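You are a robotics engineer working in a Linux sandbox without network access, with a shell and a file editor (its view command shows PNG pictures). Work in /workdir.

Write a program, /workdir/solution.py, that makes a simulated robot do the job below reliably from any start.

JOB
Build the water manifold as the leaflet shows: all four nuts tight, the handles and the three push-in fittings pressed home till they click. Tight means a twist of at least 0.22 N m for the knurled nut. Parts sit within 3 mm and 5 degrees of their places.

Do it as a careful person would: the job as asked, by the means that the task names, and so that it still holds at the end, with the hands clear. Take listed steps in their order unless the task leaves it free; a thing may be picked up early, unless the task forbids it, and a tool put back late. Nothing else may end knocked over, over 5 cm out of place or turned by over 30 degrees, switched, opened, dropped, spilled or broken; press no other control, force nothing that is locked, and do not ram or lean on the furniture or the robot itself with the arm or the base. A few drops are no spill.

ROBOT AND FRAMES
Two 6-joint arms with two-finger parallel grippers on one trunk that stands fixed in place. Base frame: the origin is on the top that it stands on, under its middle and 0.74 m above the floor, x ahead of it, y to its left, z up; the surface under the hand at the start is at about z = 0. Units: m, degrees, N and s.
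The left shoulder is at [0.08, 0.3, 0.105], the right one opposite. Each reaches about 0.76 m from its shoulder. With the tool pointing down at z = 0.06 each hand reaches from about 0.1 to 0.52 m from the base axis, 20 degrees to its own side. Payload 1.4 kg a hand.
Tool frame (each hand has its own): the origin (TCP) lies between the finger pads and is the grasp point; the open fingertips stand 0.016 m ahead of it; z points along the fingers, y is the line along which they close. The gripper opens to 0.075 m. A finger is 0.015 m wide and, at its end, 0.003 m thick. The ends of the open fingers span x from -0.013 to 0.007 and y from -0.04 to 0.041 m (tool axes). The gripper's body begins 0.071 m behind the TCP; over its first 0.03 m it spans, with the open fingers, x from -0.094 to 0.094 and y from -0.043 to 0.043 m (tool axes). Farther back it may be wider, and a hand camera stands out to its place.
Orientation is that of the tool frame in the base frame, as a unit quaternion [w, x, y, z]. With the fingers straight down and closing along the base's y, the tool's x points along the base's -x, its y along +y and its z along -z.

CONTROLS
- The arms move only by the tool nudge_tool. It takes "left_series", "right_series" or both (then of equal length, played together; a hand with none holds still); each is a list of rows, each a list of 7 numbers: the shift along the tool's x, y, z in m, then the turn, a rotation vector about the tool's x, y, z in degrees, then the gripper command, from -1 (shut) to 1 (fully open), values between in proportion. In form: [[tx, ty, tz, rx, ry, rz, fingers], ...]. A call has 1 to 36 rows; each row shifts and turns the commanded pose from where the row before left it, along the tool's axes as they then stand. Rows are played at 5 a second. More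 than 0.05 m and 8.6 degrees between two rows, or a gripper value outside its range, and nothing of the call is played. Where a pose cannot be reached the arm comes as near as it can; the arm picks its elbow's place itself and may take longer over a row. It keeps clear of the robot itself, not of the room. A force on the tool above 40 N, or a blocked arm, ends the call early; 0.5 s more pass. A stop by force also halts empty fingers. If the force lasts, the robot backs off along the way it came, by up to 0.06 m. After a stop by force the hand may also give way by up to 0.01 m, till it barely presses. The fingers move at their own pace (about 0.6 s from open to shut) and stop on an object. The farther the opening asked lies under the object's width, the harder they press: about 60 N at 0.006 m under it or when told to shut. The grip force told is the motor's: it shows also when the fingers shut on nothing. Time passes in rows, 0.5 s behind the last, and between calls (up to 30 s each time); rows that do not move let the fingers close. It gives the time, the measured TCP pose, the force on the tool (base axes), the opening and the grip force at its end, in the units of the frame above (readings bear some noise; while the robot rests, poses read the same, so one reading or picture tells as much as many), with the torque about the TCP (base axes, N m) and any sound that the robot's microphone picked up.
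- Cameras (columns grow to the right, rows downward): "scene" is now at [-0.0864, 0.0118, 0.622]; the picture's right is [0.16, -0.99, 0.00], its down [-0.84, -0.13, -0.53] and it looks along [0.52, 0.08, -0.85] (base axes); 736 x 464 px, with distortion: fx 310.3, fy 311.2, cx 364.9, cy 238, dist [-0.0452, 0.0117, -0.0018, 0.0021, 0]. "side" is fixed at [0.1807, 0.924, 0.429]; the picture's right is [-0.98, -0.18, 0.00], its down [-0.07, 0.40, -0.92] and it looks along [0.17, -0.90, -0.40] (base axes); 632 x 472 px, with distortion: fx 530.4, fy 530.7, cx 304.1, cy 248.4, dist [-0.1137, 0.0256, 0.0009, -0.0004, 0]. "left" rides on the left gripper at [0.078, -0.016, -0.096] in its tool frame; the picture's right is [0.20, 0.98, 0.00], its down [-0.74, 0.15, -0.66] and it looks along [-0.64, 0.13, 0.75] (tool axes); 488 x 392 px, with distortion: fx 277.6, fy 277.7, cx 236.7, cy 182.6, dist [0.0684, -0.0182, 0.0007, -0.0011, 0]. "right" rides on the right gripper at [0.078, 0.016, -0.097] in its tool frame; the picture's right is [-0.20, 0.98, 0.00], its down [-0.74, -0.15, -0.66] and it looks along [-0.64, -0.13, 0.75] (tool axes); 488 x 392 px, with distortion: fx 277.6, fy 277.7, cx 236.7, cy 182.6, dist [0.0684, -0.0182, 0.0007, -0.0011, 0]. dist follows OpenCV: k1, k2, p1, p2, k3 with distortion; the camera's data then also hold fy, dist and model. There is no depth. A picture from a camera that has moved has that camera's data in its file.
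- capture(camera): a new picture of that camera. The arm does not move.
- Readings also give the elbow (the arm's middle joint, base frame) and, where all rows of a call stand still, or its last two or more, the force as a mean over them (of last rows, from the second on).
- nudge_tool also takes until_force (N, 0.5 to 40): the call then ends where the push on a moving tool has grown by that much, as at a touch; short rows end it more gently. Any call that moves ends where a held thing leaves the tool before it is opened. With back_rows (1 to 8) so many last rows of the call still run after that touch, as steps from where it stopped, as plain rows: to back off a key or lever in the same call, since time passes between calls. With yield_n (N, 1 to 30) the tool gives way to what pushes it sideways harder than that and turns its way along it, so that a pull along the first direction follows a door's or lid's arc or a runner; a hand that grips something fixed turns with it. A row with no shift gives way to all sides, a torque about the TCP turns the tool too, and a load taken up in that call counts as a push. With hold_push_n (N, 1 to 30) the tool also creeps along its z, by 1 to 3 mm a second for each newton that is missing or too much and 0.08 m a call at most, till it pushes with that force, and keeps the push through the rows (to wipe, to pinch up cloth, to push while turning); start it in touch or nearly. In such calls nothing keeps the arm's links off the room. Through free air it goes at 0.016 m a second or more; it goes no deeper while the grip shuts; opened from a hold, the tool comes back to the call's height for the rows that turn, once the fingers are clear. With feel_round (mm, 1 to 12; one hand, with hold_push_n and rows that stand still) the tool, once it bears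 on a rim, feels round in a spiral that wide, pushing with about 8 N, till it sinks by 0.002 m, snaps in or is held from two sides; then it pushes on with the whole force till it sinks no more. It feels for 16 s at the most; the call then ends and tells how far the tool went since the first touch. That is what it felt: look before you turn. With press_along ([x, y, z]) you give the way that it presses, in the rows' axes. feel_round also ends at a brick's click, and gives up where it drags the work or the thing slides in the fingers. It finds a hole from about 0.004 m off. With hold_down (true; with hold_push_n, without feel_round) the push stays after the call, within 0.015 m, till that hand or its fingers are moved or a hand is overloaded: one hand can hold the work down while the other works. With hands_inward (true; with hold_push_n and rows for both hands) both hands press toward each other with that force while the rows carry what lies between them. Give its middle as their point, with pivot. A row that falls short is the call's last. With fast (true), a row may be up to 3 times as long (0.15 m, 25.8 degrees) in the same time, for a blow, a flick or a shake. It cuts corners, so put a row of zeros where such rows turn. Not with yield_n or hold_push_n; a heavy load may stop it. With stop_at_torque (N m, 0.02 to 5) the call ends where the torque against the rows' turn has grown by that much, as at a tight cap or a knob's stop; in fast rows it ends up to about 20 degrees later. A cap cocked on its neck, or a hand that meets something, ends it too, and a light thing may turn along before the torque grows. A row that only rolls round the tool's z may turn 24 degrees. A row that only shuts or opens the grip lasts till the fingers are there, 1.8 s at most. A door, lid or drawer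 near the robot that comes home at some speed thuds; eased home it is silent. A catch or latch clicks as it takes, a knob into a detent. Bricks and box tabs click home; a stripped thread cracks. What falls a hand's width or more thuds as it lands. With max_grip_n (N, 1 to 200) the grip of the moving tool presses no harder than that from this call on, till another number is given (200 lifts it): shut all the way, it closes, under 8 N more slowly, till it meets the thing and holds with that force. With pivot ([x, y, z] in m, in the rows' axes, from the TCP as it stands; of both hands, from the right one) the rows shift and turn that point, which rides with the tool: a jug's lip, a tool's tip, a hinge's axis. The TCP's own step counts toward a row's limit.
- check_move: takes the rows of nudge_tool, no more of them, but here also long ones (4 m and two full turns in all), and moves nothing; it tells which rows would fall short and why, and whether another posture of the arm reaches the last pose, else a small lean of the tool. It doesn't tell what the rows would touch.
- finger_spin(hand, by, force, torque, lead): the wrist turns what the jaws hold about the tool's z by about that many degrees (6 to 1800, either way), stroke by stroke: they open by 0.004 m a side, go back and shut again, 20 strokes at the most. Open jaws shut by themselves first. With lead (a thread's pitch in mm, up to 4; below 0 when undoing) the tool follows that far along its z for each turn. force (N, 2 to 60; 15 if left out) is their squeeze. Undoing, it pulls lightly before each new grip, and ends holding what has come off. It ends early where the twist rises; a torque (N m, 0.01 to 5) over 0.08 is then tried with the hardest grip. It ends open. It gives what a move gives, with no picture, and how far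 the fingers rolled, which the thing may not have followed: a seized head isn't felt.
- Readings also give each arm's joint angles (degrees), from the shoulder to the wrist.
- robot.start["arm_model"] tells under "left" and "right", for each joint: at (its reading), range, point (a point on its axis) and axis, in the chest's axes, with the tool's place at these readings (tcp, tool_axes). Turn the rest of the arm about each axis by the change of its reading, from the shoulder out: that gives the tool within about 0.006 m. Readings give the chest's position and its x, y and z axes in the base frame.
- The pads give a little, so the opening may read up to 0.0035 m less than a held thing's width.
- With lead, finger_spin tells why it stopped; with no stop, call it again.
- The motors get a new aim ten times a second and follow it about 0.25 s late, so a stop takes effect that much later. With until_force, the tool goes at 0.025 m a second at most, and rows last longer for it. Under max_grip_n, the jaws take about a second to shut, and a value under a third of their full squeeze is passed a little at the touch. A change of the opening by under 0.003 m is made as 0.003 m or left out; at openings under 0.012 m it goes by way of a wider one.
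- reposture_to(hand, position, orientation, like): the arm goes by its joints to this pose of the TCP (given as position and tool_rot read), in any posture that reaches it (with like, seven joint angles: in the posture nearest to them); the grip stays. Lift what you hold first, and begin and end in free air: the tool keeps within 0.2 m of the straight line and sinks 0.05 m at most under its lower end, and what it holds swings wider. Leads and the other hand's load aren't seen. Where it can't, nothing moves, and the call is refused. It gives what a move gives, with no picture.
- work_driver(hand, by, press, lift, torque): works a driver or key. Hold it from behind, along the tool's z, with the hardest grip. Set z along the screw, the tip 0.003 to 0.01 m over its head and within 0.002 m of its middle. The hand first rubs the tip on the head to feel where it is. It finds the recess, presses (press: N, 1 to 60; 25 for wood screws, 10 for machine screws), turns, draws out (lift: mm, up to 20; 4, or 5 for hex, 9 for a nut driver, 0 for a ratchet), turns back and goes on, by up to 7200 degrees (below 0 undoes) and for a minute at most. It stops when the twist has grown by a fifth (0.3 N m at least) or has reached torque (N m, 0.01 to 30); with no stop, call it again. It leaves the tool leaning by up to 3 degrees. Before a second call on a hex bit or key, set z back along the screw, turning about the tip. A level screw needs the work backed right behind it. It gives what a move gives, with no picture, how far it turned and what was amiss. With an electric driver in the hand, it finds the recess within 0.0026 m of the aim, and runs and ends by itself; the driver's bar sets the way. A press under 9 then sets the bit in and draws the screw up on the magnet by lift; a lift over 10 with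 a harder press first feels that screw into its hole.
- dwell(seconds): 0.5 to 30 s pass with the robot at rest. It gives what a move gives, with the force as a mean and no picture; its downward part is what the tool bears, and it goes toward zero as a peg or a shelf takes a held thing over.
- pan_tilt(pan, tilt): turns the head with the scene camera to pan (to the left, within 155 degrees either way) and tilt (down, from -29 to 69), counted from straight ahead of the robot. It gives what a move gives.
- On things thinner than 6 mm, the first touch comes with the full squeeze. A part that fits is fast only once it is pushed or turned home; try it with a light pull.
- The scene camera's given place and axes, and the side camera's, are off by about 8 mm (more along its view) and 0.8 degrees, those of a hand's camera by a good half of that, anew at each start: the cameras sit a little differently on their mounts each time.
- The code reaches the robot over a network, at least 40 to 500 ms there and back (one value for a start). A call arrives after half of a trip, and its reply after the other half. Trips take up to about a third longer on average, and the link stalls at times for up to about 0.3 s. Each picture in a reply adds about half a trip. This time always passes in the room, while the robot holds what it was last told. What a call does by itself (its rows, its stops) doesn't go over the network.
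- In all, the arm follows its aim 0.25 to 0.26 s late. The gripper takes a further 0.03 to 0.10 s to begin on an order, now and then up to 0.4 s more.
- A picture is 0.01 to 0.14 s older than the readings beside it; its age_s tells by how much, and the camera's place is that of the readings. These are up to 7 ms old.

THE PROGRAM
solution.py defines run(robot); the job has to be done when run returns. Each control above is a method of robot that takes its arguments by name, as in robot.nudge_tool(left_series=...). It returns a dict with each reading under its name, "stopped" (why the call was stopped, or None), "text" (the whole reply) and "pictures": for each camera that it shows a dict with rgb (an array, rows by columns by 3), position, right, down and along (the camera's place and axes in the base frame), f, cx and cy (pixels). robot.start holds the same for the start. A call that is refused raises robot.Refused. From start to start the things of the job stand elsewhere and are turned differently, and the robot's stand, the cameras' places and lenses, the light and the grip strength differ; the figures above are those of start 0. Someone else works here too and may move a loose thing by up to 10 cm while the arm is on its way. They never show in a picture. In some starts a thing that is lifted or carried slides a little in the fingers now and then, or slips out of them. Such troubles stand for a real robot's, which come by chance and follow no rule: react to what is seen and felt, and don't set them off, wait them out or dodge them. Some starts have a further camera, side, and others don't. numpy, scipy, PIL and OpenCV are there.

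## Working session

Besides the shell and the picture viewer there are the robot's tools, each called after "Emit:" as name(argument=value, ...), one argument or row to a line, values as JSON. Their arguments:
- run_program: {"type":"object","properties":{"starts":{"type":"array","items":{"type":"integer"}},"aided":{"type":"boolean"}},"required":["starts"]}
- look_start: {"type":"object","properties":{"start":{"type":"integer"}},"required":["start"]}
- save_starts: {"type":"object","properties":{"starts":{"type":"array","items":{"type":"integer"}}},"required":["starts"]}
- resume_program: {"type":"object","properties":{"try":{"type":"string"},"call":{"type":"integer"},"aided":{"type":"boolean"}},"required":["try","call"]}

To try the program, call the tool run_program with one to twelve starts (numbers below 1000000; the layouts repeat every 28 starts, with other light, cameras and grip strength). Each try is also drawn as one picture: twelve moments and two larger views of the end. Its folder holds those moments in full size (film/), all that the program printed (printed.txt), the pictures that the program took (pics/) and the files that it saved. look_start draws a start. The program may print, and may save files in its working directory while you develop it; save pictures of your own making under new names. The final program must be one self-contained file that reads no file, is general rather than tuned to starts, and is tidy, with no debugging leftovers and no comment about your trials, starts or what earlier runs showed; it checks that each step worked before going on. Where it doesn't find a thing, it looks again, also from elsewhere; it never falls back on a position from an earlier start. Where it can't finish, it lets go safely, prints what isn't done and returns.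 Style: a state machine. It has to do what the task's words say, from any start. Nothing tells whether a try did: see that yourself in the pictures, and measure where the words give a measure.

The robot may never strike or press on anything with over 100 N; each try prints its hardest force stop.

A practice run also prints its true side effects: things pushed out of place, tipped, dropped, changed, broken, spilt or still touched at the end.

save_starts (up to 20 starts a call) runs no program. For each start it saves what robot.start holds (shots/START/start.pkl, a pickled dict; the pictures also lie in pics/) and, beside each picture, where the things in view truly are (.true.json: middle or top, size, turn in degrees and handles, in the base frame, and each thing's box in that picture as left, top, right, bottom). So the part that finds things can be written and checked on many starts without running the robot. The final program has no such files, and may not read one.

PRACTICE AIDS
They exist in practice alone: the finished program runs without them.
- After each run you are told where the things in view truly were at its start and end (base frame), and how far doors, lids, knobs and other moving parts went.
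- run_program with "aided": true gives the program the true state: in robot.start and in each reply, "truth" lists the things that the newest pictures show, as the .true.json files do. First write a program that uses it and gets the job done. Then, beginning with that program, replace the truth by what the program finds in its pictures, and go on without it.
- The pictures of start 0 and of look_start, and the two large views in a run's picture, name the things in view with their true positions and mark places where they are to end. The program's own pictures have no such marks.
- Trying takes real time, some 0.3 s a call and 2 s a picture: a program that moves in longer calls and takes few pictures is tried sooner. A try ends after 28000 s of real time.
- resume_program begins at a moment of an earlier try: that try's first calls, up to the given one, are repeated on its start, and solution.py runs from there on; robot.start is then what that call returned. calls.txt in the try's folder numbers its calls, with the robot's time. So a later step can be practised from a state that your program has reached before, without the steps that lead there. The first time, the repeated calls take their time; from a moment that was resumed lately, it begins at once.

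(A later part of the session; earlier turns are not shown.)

View /workdir/v/m0.jpg

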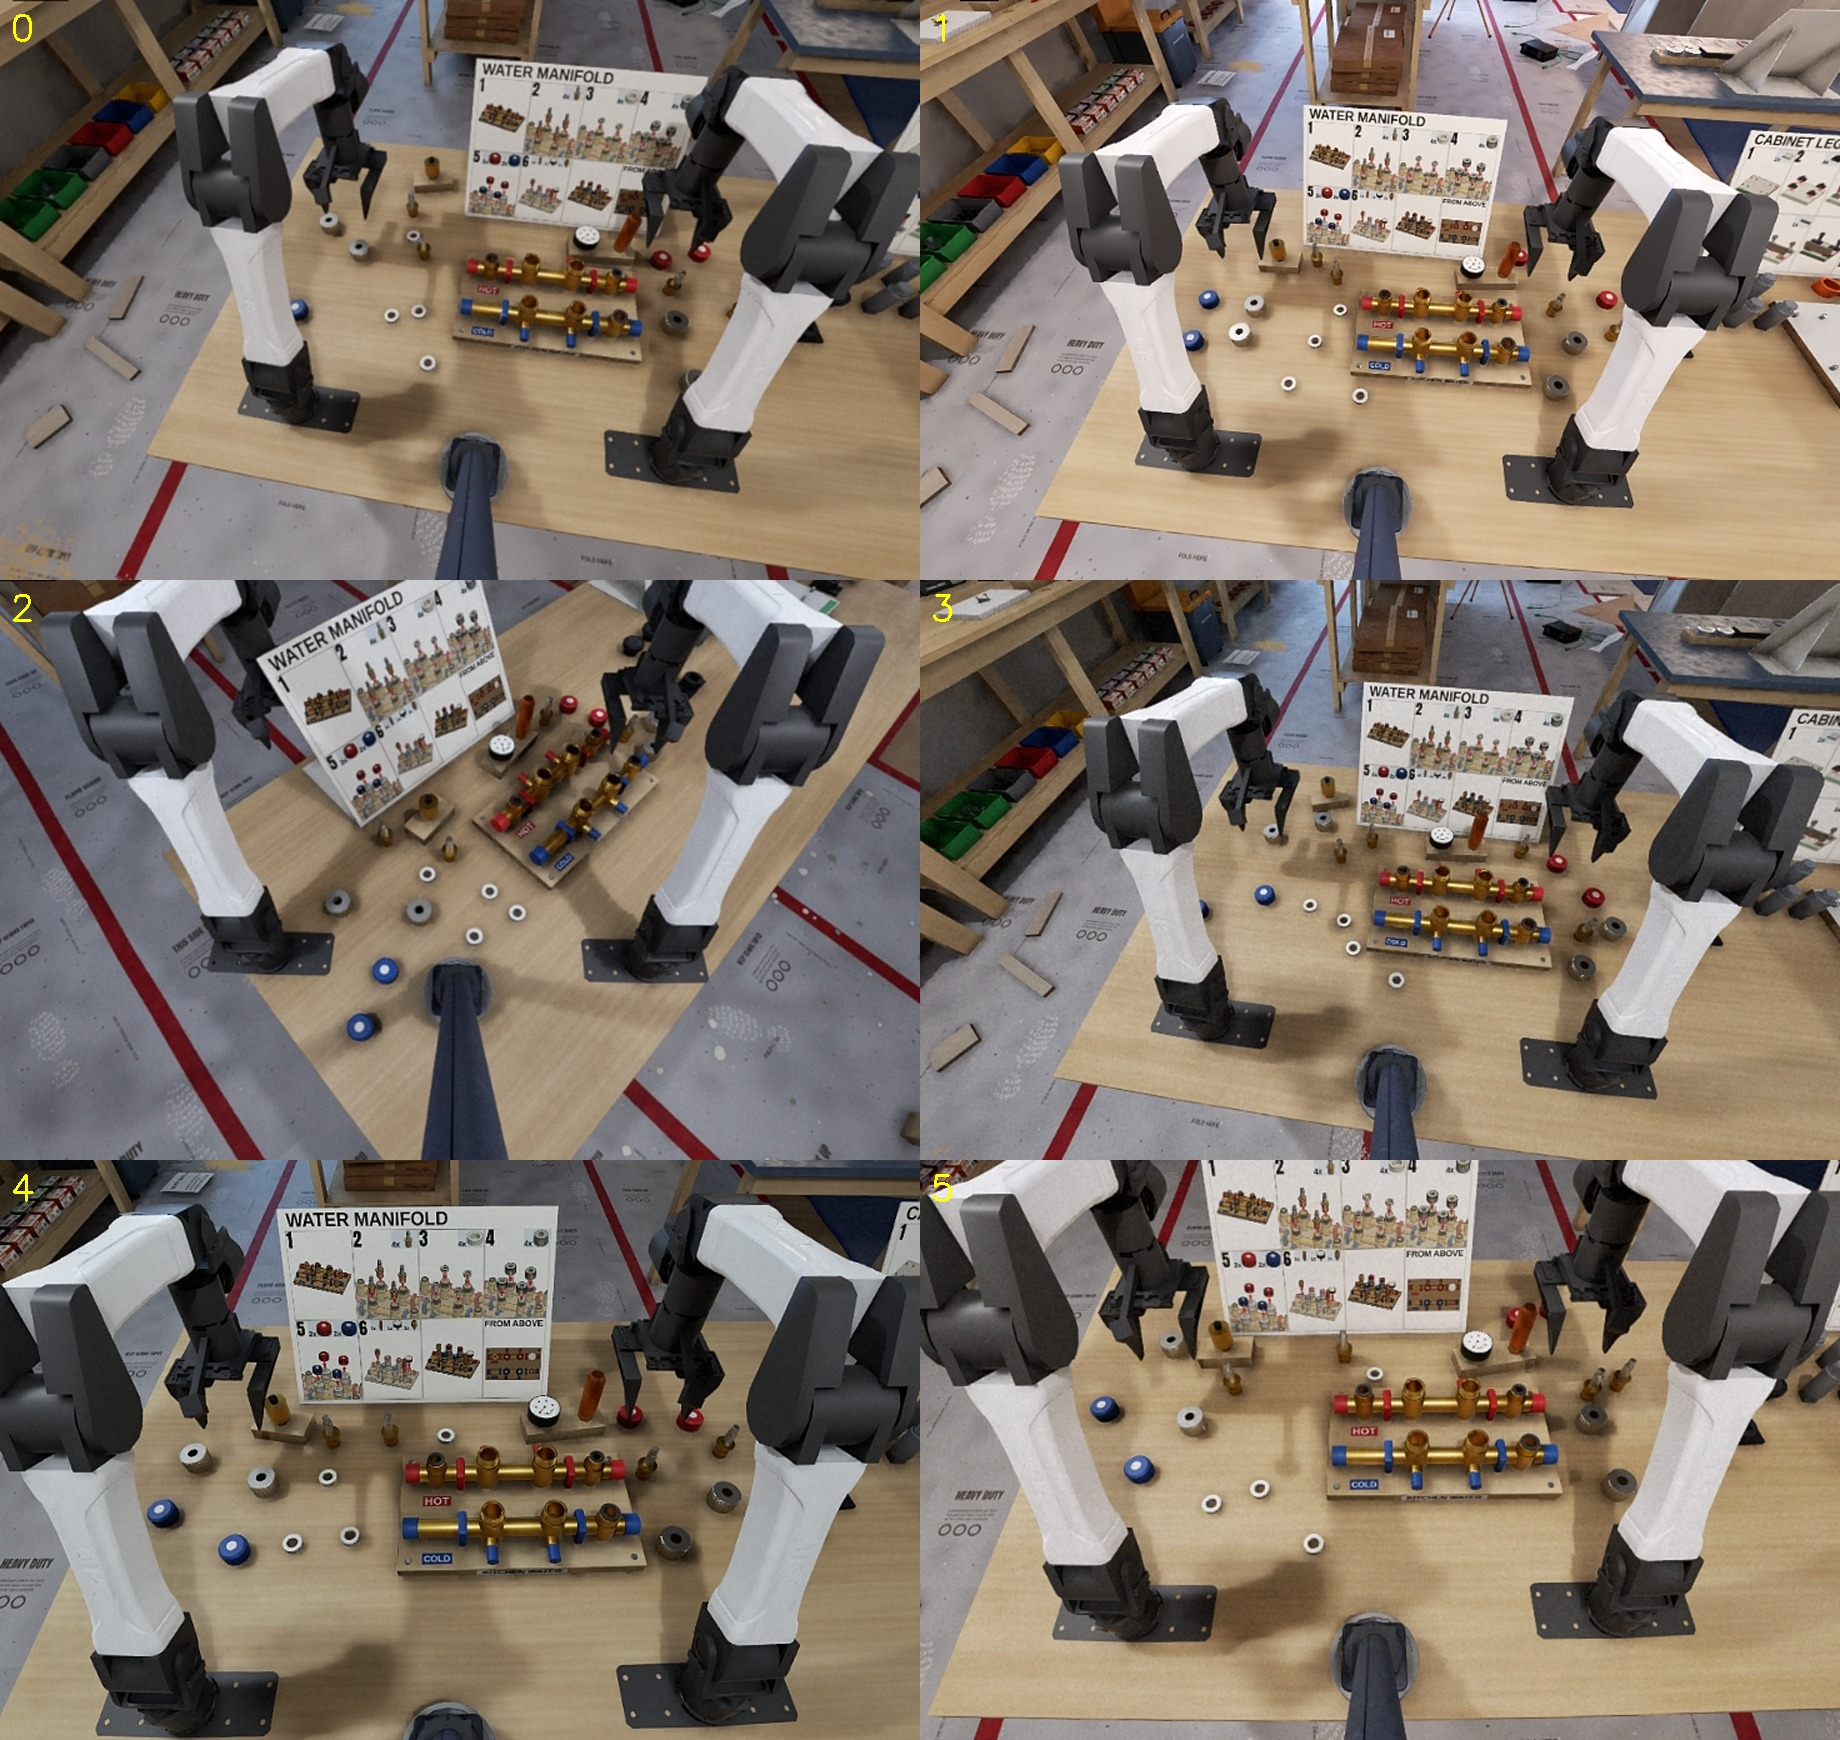

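View /workdir/v/m1.jpg

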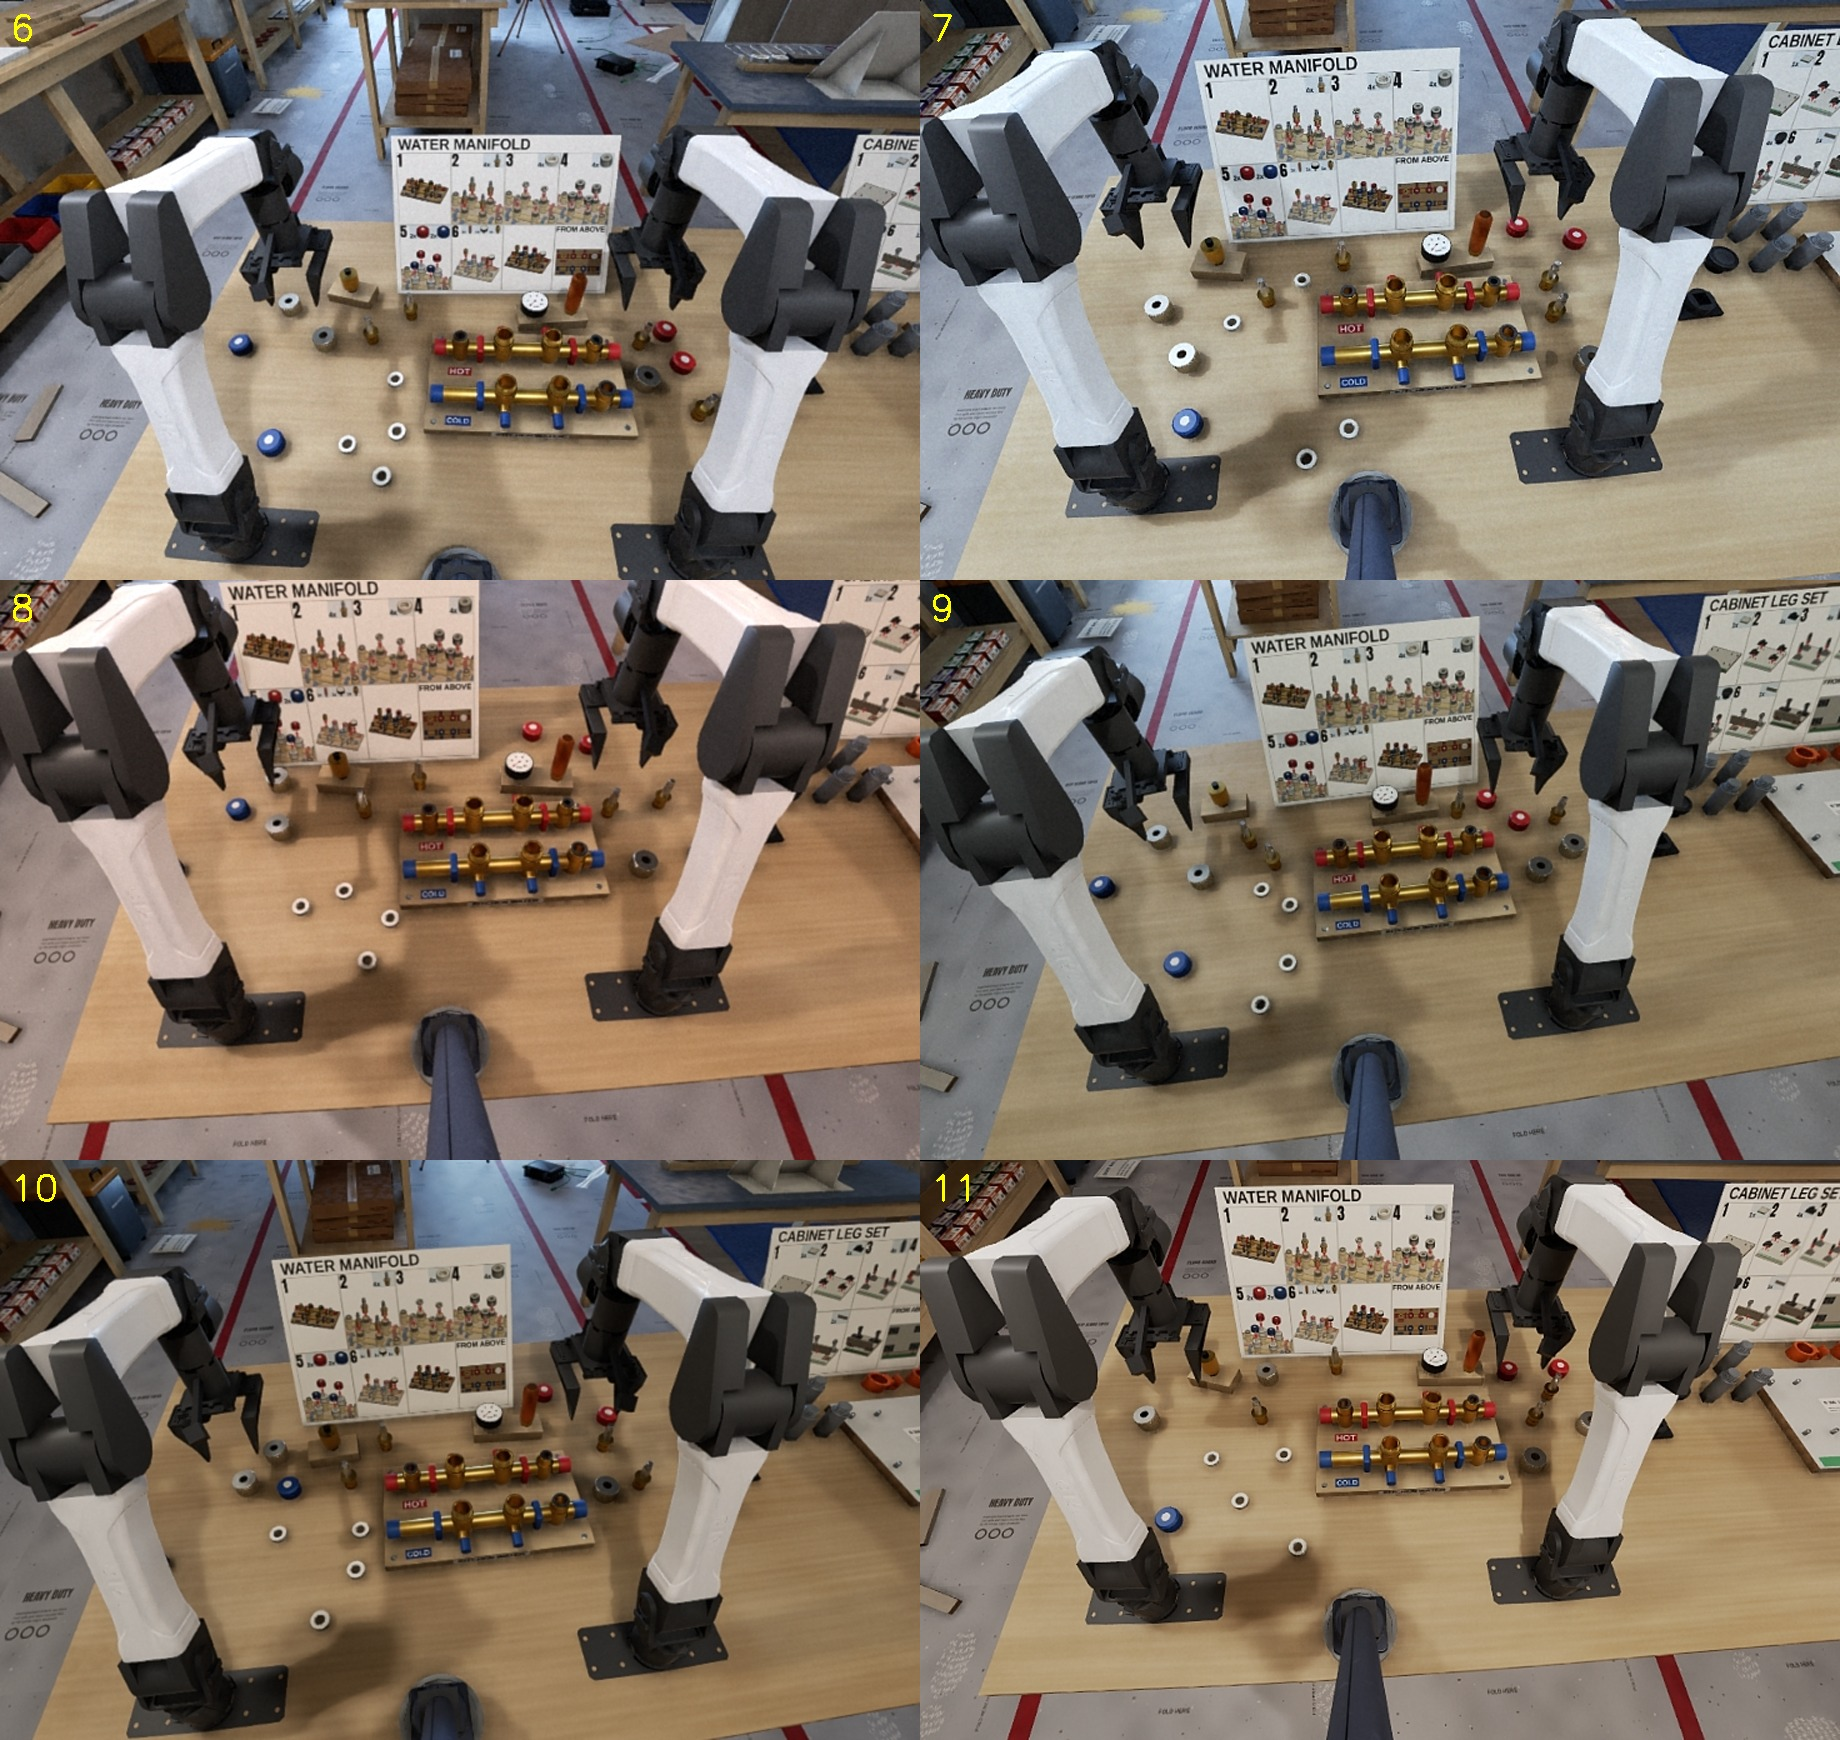

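```bash
cd /workdir; python3 -c "
import cv2,numpy as np,os,pickle
S=[s for s in range(12,28) if os.path.exists(f'shots/{s}')]
ims=[]
for s in S:
    im=cv2.imread(f'shots/{s}/pics/000_scene.png')
    im=cv2.resize(im,(552,348),interpolation=cv2.INTER_AREA)
    cv2.putText(im,str(s),(10,40),0,1.2,(0,255,255),2)
    ims.append(im)
cv2.imwrite(f'v/m2.jpg',np.vstack([np.hstack(ims[i:i+3]) for i in range(0,15,3)]),[1,92])
"
```

```text
(no output)
```

View /workdir/v/m2.jpg

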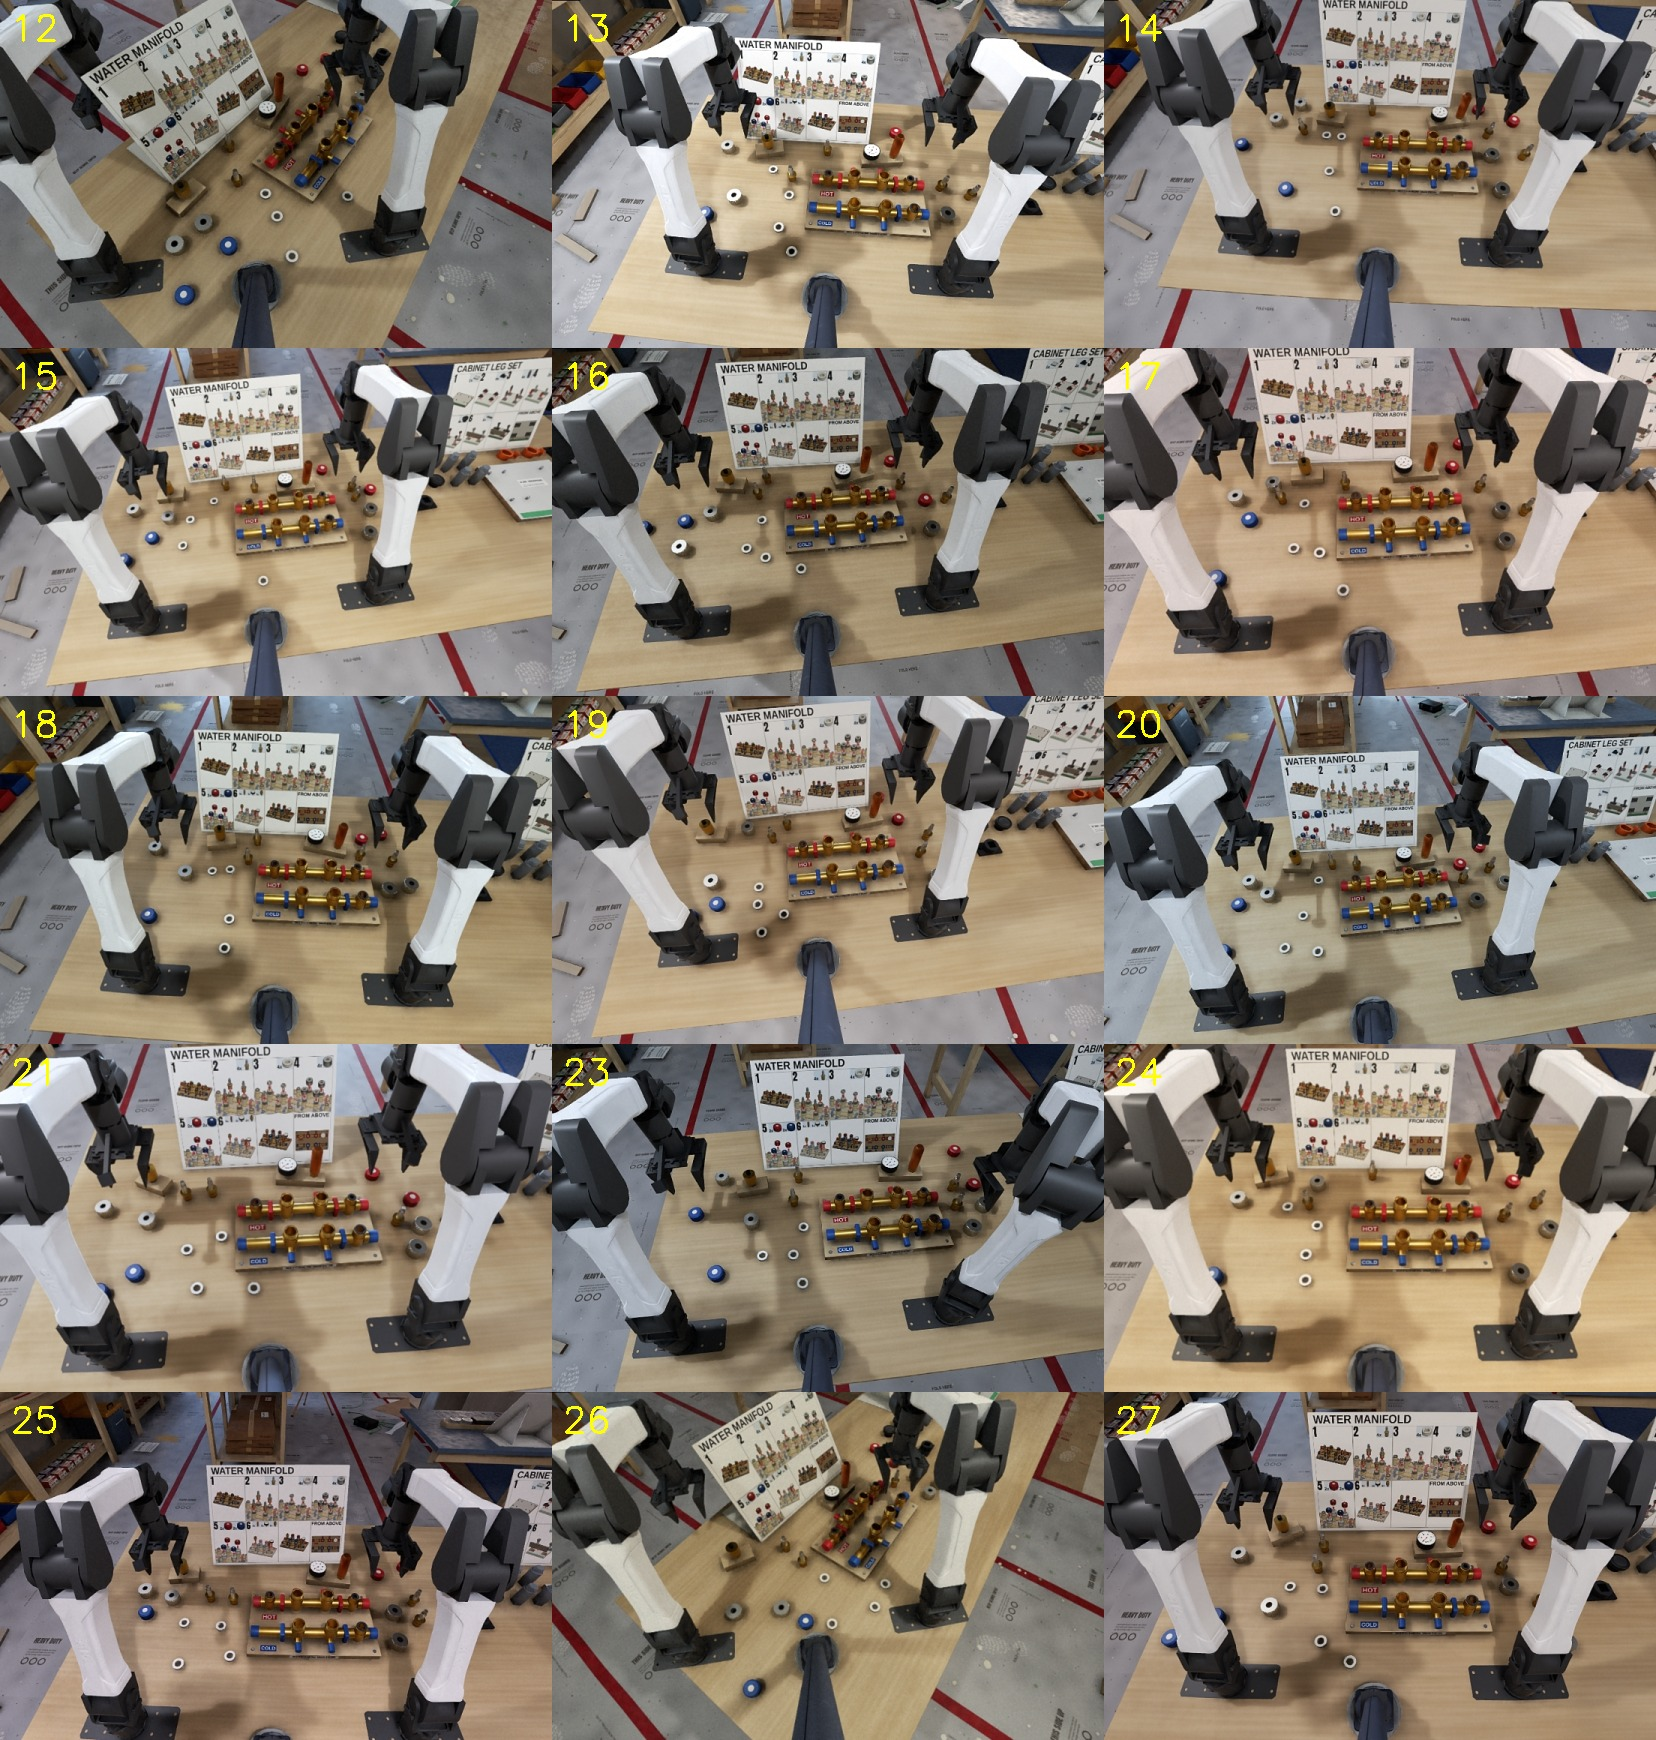

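```bash
cd /workdir; cat > tr.py <<'E'
import json,glob,os
def truth(s):
    T={}
    for f in glob.glob(f'shots/{s}/pics/*.true.json'):
        for t in json.load(open(f))['things']:
            T[(t['name'],tuple(t.get('centre',t.get('top',[0]))))]=t
    return T
if __name__=='__main__':
    names=set()
    for s in range(28):
        if not os.path.exists(f'shots/{s}'): continue
        T=truth(s)
        names|={(k[0],tuple(t['size'])) for k,t in T.items()}
        if s in (0,2,12,26,19,21,23): print(s,len(T),' '.join(f"{k[0].split()[-1][0]}({k[1][0]*1000:.0f},{k[1][1]*1000:.0f})" for k in sorted(T)))
    print(names)
E
python3 tr.py
python3 -c "
from tr import *
import cv2,numpy as np
im=np.full((800,1200,3),255,np.uint8)
P=lambda x,y:(int(600-y*1000),int(700-x*1000))
C={'c':(0,160,200),'r':(0,180,0),'n':(90,90,90),'h':(255,0,0)}
for x in range(-1,8): cv2.line(im,P(x/10,-.6),P(x/10,.6),(220,220,220))
for y in range(-6,7): cv2.line(im,P(-.1,y/10),P(.7,y/10),(220,220,220))
for y in (.3,-.3):
  for r in (40,150,500): cv2.circle(im,P(.06,y),r,(0,0,0))
for s in range(28):
  for k in truth(s): cv2.circle(im,P(*k[1][:2]),5,C[k[0].split()[-1][0]],1 if s in (2,12,26) else -1)
cv2.imwrite('v/a.png',im)
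"
```

```text
0 16 n(189,-351) n(301,-332) n(380,284) n(443,369) r(162,99) r(245,184) r(261,136) r(442,185) c(341,-452) c(379,-336) c(395,151) c(507,199) h(224,448) h(228,364) h(450,-328) h(482,-410)
2 16 n(129,63) n(141,197) n(490,-386) n(569,-411) r(93,-27) r(135,-98) r(172,-53) r(202,55) c(239,17) c(267,131) c(528,-341) c(570,-176) h(-50,140) h(33,111) h(579,-291) h(616,-232)
12 16 n(116,170) n(159,106) n(503,-381) n(593,-421) r(57,-83) r(156,-65) r(183,-246) r(220,-46) c(261,20) c(371,31) c(572,-296) c(638,-369) h(9,150) h(99,53) h(659,-229) h(705,-322)
19 16 n(191,-360) n(244,279) n(270,-431) n(427,185) r(88,138) r(130,79) r(166,150) r(218,148) c(276,-337) c(337,-378) c(379,106) c(425,58) h(148,330) h(177,260) h(415,-306) h(520,-264)
21 16 n(240,-350) n(302,-385) n(360,279) n(404,396) r(173,25) r(181,147) r(278,177) r(309,98) c(320,-455) c(321,-329) c(436,190) c(442,125) h(180,356) h(222,287) h(387,-388) h(481,-309)
23 16 n(262,-434) n(332,-497) n(344,152) n(511,248) r(158,25) r(236,44) r(241,122) r(316,13) c(338,-416) c(400,35) c(406,-431) c(487,18) h(202,233) h(387,310) h(409,-499) h(556,-494)
26 16 n(131,74) n(141,196) n(461,-444) n(501,-495) r(74,-47) r(101,-165) r(161,-210) r(206,-49) c(262,5) c(320,49) c(525,-342) c(540,-417) h(-47,156) h(89,17) h(633,-375) h(726,-325)
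{('valve cartridge', (0.028, 0.028, 0.066)), ('knurled nut', (0.04, 0.04, 0.027)), ('valve handle', (0.038, 0.038, 0.022)), ('packing ring', (0.027, 0.027, 0.009)), ('hammer arrester', (0.028, 0.028, 0.108))}Traceback (most recent call last):
  File "<string>", line 12, in <module>
    for k in truth(s): cv2.circle(im,P(*k[1][:2]),5,C[k[0].split()[-1][0]],1 if s in (2,12,26) else -1)
                                                    ~^^^^^^^^^^^^^^^^^^^^^
KeyError: 'a'
```

View /workdir/v/a.png

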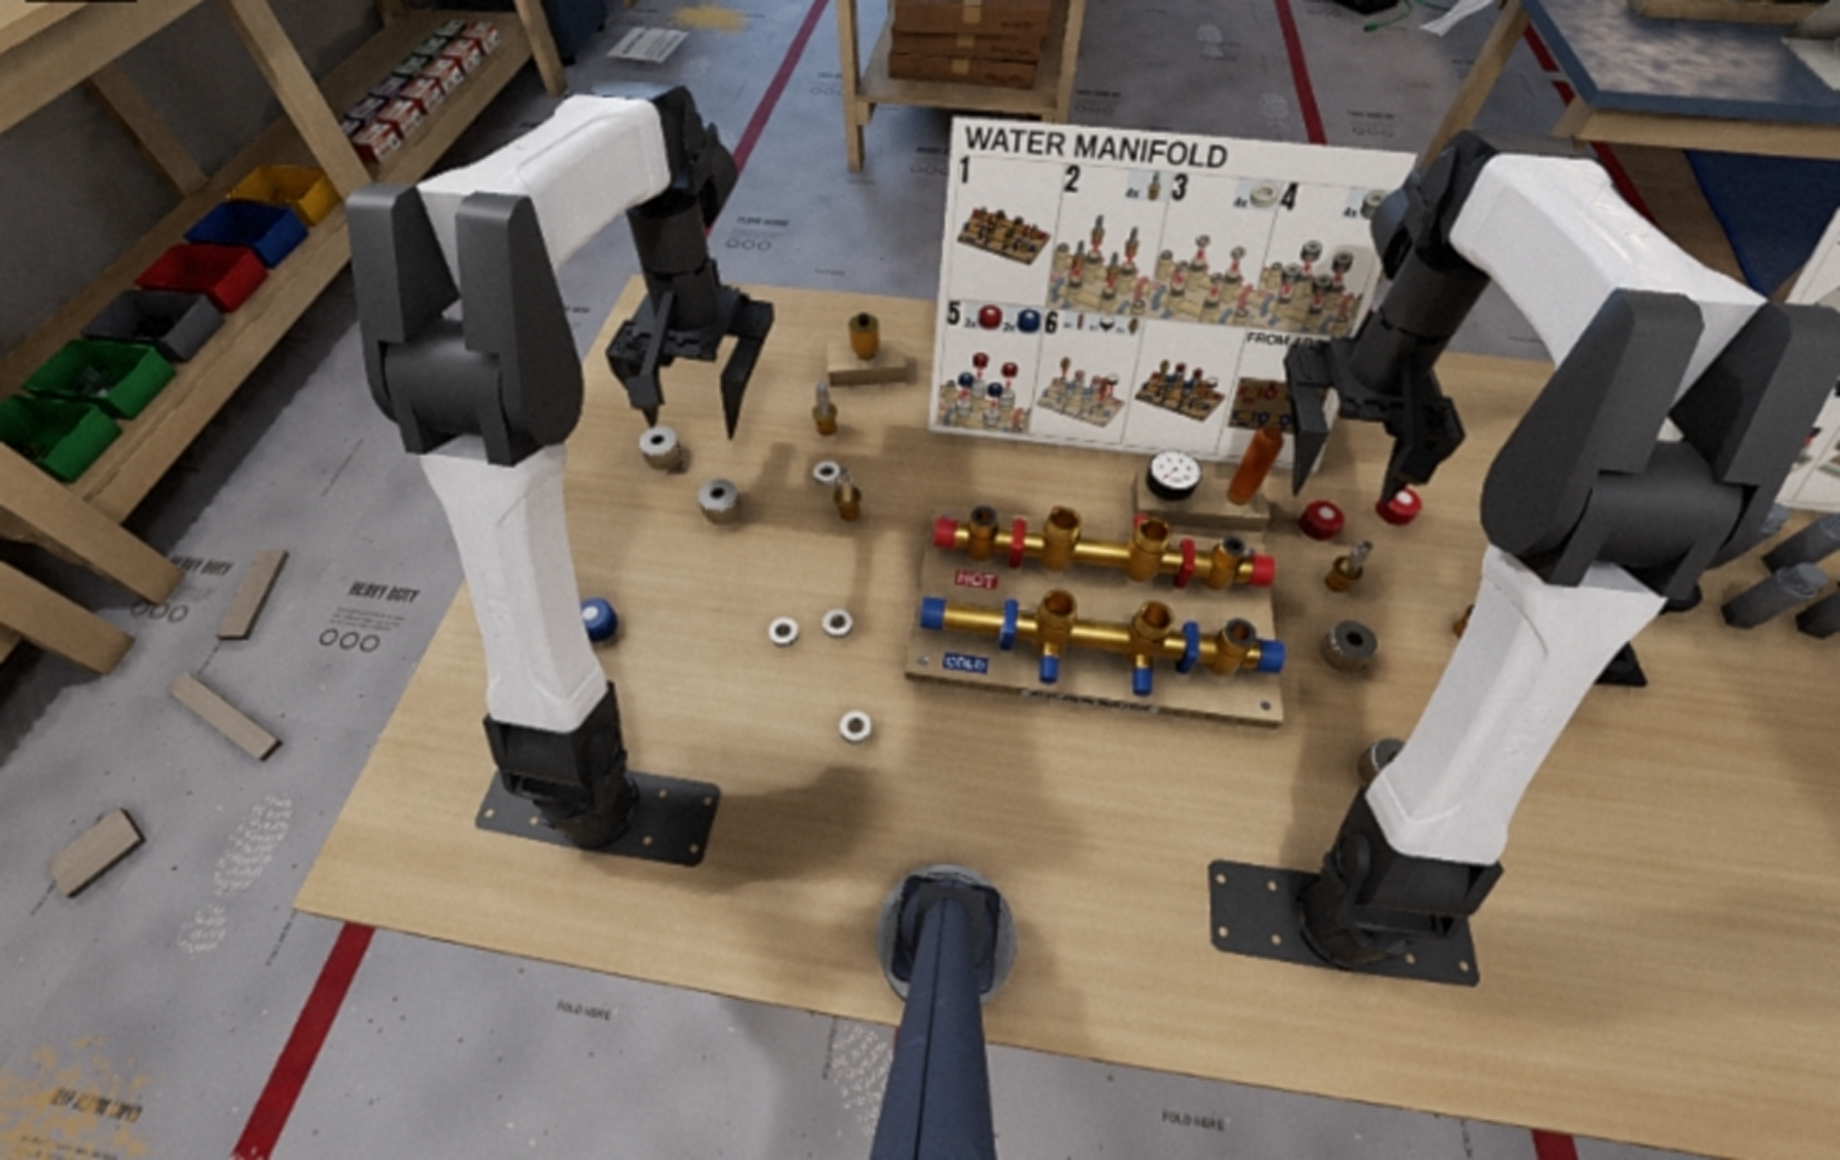

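Emit:
look_start(
  start=2,
)

```text
t: 0.0
left_position: [0.3973, 0.2974, 0.1159]
left_tool_rot: [-0.005, 0.0, 1.0, -0.002]
left_ft_force: [0.1, -0.3, 0.7]
left_torque: [0.01, -0.02, -0.02]
left_opening: 0.0749
left_grip_force: 0.1
left_joint angles: [0.3, 25.0, 0.0, 76.1, 79.5, 89.8, 0.3]
left_elbow: [0.1921, 0.299, 0.344]
right_position: [0.3986, -0.2964, 0.119]
right_tool_rot: [-0.016, 0.002, 1.0, 0.003]
right_ft_force: [-0.8, 0.4, -0.6]
right_torque: [0.01, -0.02, -0.01]
right_opening: 0.0749
right_grip_force: 0.1
right_joint angles: [0.4, 26.6, 0.0, 73.3, 81.8, 89.7, 0.5]
right_elbow: [0.1978, -0.299, 0.3409]
chest position: [0.0002, -0.0, 0.105]
chest axes: [[1.0, 0.0, 0.0], [0.0, 1.0, 0.0], [0.0, 0.0, 1.0]]
head pan, tilt: [1.0, 65.1]
pictures: runs/003_start2/pics/000_scene.png, runs/003_start2/pics/000_right.png, runs/003_start2/pics/000_left.png, runs/003_start2/pics/000_side.png
```

```bash
cd /workdir
cat > x0.py <<'E'
import numpy as np, time, pickle
from scipy.spatial.transform import Rotation as Rot
def Rq(q): return Rot.from_quat([q[1],q[2],q[3],q[0]]).as_matrix()
def down(yaw=0,pitch=0,roll=0):
    return (Rot.from_euler('z',yaw,degrees=True)*Rot.from_euler('y',-pitch,degrees=True)*Rot.from_euler('x',roll,degrees=True)).as_matrix()@np.diag([-1.,1,-1])
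class X:
    def __init__(s,robot):
        s.r=robot; s.last=robot.start; s.log=[]
        s.cmd={h:s.meas(h) for h in('left','right')}; s.g={'left':1,'right':1}
    def meas(s,h): return np.array(s.last[h+'_position']),Rq(s.last[h+'_tool_rot'])
    def call(s,n,**k):
        t=time.time(); o=getattr(s.r,n)(**k)
        if 'left_position' in o: s.last=o
        s.log.append((n,k,{a:b for a,b in o.items() if a!='pictures' or n=='capture'},dict(s.cmd)))
        return o
    def go(s,h,p,R=None,g=None,step=.03,hold=0,**k):
        p0,R0=s.cmd[h]; p=np.array(p,float); R=R0 if R is None else R
        if g is not None: s.g[h]=g
        rv=Rot.from_matrix(R0.T@R).as_rotvec()
        n=int(max(1,np.ceil(np.linalg.norm(p-p0)/step),np.ceil(np.degrees(np.linalg.norm(rv))/8)))
        rows=[];Rc=R0
        for i in range(n):
            rows.append([*map(float,Rc.T@(p-p0)/n),*map(float,np.degrees(rv)/n),s.g[h]]); Rc=Rc@Rot.from_rotvec(rv/n).as_matrix()
        rows+=[[0,0,0,0,0,0,s.g[h]]]*hold
        s.cmd[h]=(p,R)
        o=s.call('nudge_tool',**{h+'_series':rows},**k)
        s.show(h,o); return o
    def show(s,h,o):
        pm,Rm=s.meas(h); p,R=s.cmd[h]
        print(len(s.log),h[0],'t',o['t'],'cmd',(p*1e3).round(1),'err',((pm-p)*1e3).round(1),np.degrees(Rot.from_matrix(Rm@R.T).as_rotvec()).round(1),'F',o[h+'_ft_force'],o[h+'_torque'],'o',o[h+'_opening'],'q',o[h+'_joint angles'],o['stopped'])
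    def cap(s,c): return s.call('capture',camera=c)
    def save(s): pickle.dump(s.log,open('log.pkl','wb'))
E
cat x0.py > solution.py; cat >> solution.py <<'E'
def run(robot):
    x=X(robot)
    print([a for a in dir(robot) if not a.startswith('_')])
    try:
        o=x.go('left',x.cmd['left'][0]); print(o['text'],list(o.keys()),list(o.get('pictures',{})))
        x.go('left',x.cmd['left'][0])
        x.go('left',[.3,.3,.22],down())
        x.go('right',[.3,-.3,.22],down())
        x.go('left',[.06,.55,.22],down(90))
        x.go('right',[.06,-.55,.22],down(-90))
        o=x.call('pan_tilt',pan=0,tilt=58); print(o['text'],list(o.get('pictures',{})))
        o=x.cap('scene'); print(o['text'],list(o.keys())); print([t['name'] for t in o.get('truth',[])] if isinstance(o.get('truth'),list) else o.get('truth'))
        x.go('right',[.3,-.3,.22],down())
        for y in (-.24,-.13,-.02):
            x.go('right',[.50,y,.17],down(0,15)); x.cap('right')
            x.go('right',[.53,y,.26],down(0,25)); x.cap('right')
        for p,yaw in (([.33,-.1,.2],0),([.29,-.13,.13],0),([.37,-.13,.13],0),([.37,-.2,.13],0),([.45,-.17,.16],0),([.46,-.25,.16],0)):
            x.go('right',p,down(yaw)); x.cap('right')
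    finally: x.save()
E
```

```text
(no output)
```

Emit:
run_program(
  starts=[0],
  aided=true,
)

```text
start 0: the program ran to its end; ended at 31 s after 33 calls; force stops 1, the hardest at 48 N; side effects: mf leaflet is still touched; picture: runs/004_start0/film.png
truly, at the start (base frame, m): valve cartridge middle [0.395, 0.151, 0.033], turned -92.0 degrees; packing ring middle [0.162, 0.099, 0.005], turned -66.0 degrees; valve cartridge middle [0.379, -0.336, 0.033], turned -101.0 degrees; packing ring middle [0.245, 0.184, 0.005], turned -79.0 degrees; valve cartridge middle [0.507, 0.199, 0.033], turned -63.0 degrees; packing ring middle [0.261, 0.136, 0.005], turned -74.0 degrees; valve cartridge middle [0.341, -0.452, 0.033], turned -93.0 degrees; packing ring middle [0.442, 0.185, 0.005], turned -74.0 degrees; knurled nut middle [0.38, 0.284, 0.014], turned -103.0 degrees; valve handle middle [0.228, 0.364, 0.011], turned -86.0 degrees; knurled nut middle [0.301, -0.332, 0.014], turned -79.0 degrees; valve handle middle [0.224, 0.448, 0.011], turned -126.0 degrees; knurled nut middle [0.443, 0.369, 0.014], turned -94.0 degrees; valve handle middle [0.45, -0.328, 0.011], turned -100.0 degrees; knurled nut middle [0.189, -0.351, 0.014], turned -54.0 degrees; valve handle middle [0.482, -0.41, 0.011], turned -77.0 degrees
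truly, at the end (base frame, m): valve cartridge middle [0.395, 0.151, 0.033], turned -92.0 degrees; packing ring middle [0.162, 0.099, 0.005], turned -66.0 degrees; valve cartridge middle [0.379, -0.336, 0.033], turned -101.0 degrees; packing ring middle [0.245, 0.184, 0.005], turned -79.0 degrees; valve cartridge middle [0.507, 0.199, 0.033], turned -63.0 degrees; packing ring middle [0.261, 0.136, 0.005], turned -74.0 degrees; valve cartridge middle [0.341, -0.452, 0.033], turned -93.0 degrees; packing ring middle [0.442, 0.185, 0.005], turned -74.0 degrees; knurled nut middle [0.38, 0.284, 0.014], turned -103.0 degrees; valve handle middle [0.228, 0.364, 0.011], turned -86.0 degrees; knurled nut middle [0.301, -0.332, 0.014], turned -79.0 degrees; valve handle middle [0.224, 0.448, 0.011], turned -126.0 degrees; knurled nut middle [0.443, 0.369, 0.014], turned -94.0 degrees; valve handle middle [0.452, -0.351, 0.011], turned -93.0 degrees; knurled nut middle [0.189, -0.351, 0.014], turned -54.0 degrees; hammer arrester middle [0.457, -0.302, 0.062], turned -85.0 degrees
ed nut', 'valve handle', 'knurled nut', 'valve handle']
9 r t 13.9 cmd [ 300. -300.  220.] err [ 50.3   2.1 -52.9] [ 0.2  0.5 -0.3] F [1.9, -0.5, 0.6] [-0.07, 0.03, -0.06] o 0.075 q [0.2, 15.0, 0.0, 78.1, 87.4, 89.8, 0.5] None
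10 r t 16.2 cmd [ 500. -240.  170.] err [ 46.4   0.7 -55.4] [ 0.7 -0.5 -0. ] F [7.9, 1.5, 1.2] [-0.01, -0.26, -0.01] o 0.075 q [6.9, 56.2, 0.0, 22.8, 85.6, 91.2, 6.8] None
12 r t 17.0 cmd [ 530. -240.  260.] err [  15.7    0.7 -140.7] [0.6 9.  0. ] F [6.2, 0.4, 0.9] [0.04, -0.13, -0.04] o 0.075 q [7.0, 55.6, 0.0, 22.8, 85.7, 91.3, 6.9] None
14 r t 18.7 cmd [ 500. -130.  170.] err [  -4.7   -2.1 -119.4] [ 0.5  9.  -0.2] F [1.0, 0.7, 3.4] [0.03, -0.21, -0.06] o 0.075 q [19.8, 54.0, 0.0, 42.0, 78.3, 91.6, 19.9] None
16 r t 19.9 cmd [ 530. -130.  260.] err [  -3.5    5.3 -179.6] [ 1.6 12.1  0. ] F [-7.0, -2.4, -2.6] [0.17, -0.42, 0.04] o 0.075 q [19.8, 61.5, 0.0, 20.5, 85.4, 92.8, 19.8] None
18 r t 21.3 cmd [500. -20. 170.] err [ -10.1  -24.8 -144.4] [ 2.   8.3 -0.2] F [-8.5, -3.9, 2.2] [0.03, -0.95, -0.19] o 0.075 q [28.8, 68.9, 0.0, 18.9, 85.3, 91.6, 29.2] None
20 r t 22.4 cmd [530. -20. 260.] err [ -39.9  -22.7 -233.1] [ 2.  17.8  0.2] F [2.8, 2.8, -1.3] [0.19, -0.44, -0.13] o 0.075 q [29.0, 69.0, 0.0, 18.4, 85.3, 91.8, 29.1] None
22 r t 24.6 cmd [ 330. -100.  200.] err [  42.8   14.2 -158.7] [10.9 -4.4  1.1] F [23.1, 12.5, 5.8] [-1.02, 0.77, 0.17] o 0.0745 q [28.0, 25.5, 0.0, 92.7, 52.7, 82.4, 27.5] None
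24 r t 25.8 cmd [ 290. -130.  130.] err [100.6  49.6 -82.6] [ 15.7 -14.1   0.9] F [-2.4, 0.2, 0.4] [0.04, -0.14, -0.01] o 0.075 q [27.5, 19.7, 0.0, 100.3, 40.2, 82.5, 27.8] stopped in row 3 (right hand): the force on the tool passed its limit at 48 N (the readings are from after the stop); the commanded pose is now the measured one
26 r t 27.0 cmd [ 370. -130.  130.] err [ 82.6  42.7 -72.2] [ 14.2 -10.8   1.2] F [-9.1, -4.1, -3.5] [-0.01, -0.09, -0.05] o 0.075 q [22.9, 34.7, 0.0, 75.1, 54.8, 81.1, 23.0] None
28 r t 28.2 cmd [ 370. -200.  130.] err [ 89.6  51.7 -84.8] [ 15.1 -11.    1.3] F [7.5, 4.2, 4.1] [-0.34, 0.1, -0.08] o 0.0747 q [14.8, 31.8, 0.0, 82.5, 51.1, 78.3, 15.0] None
30 r t 29.7 cmd [ 450. -170.  160.] err [ 80.3  40.1 -61.5] [ 15.1 -11.6   1.4] F [-13.1, -2.9, -2.1] [-0.02, -0.25, -0.03] o 0.075 q [14.8, 56.8, 0.0, 27.0, 81.1, 78.4, 15.0] None
32 r t 30.9 cmd [ 460. -250.  160.] err [ 80.6  43.2 -76.1] [ 14.4 -11.3   1.4] F [-10.5, 1.1, -0.8] [-0.16, -0.19, -0.12] o 0.075 q [6.0, 54.4, 0.0, 34.8, 78.1, 76.8, 6.0] None
```

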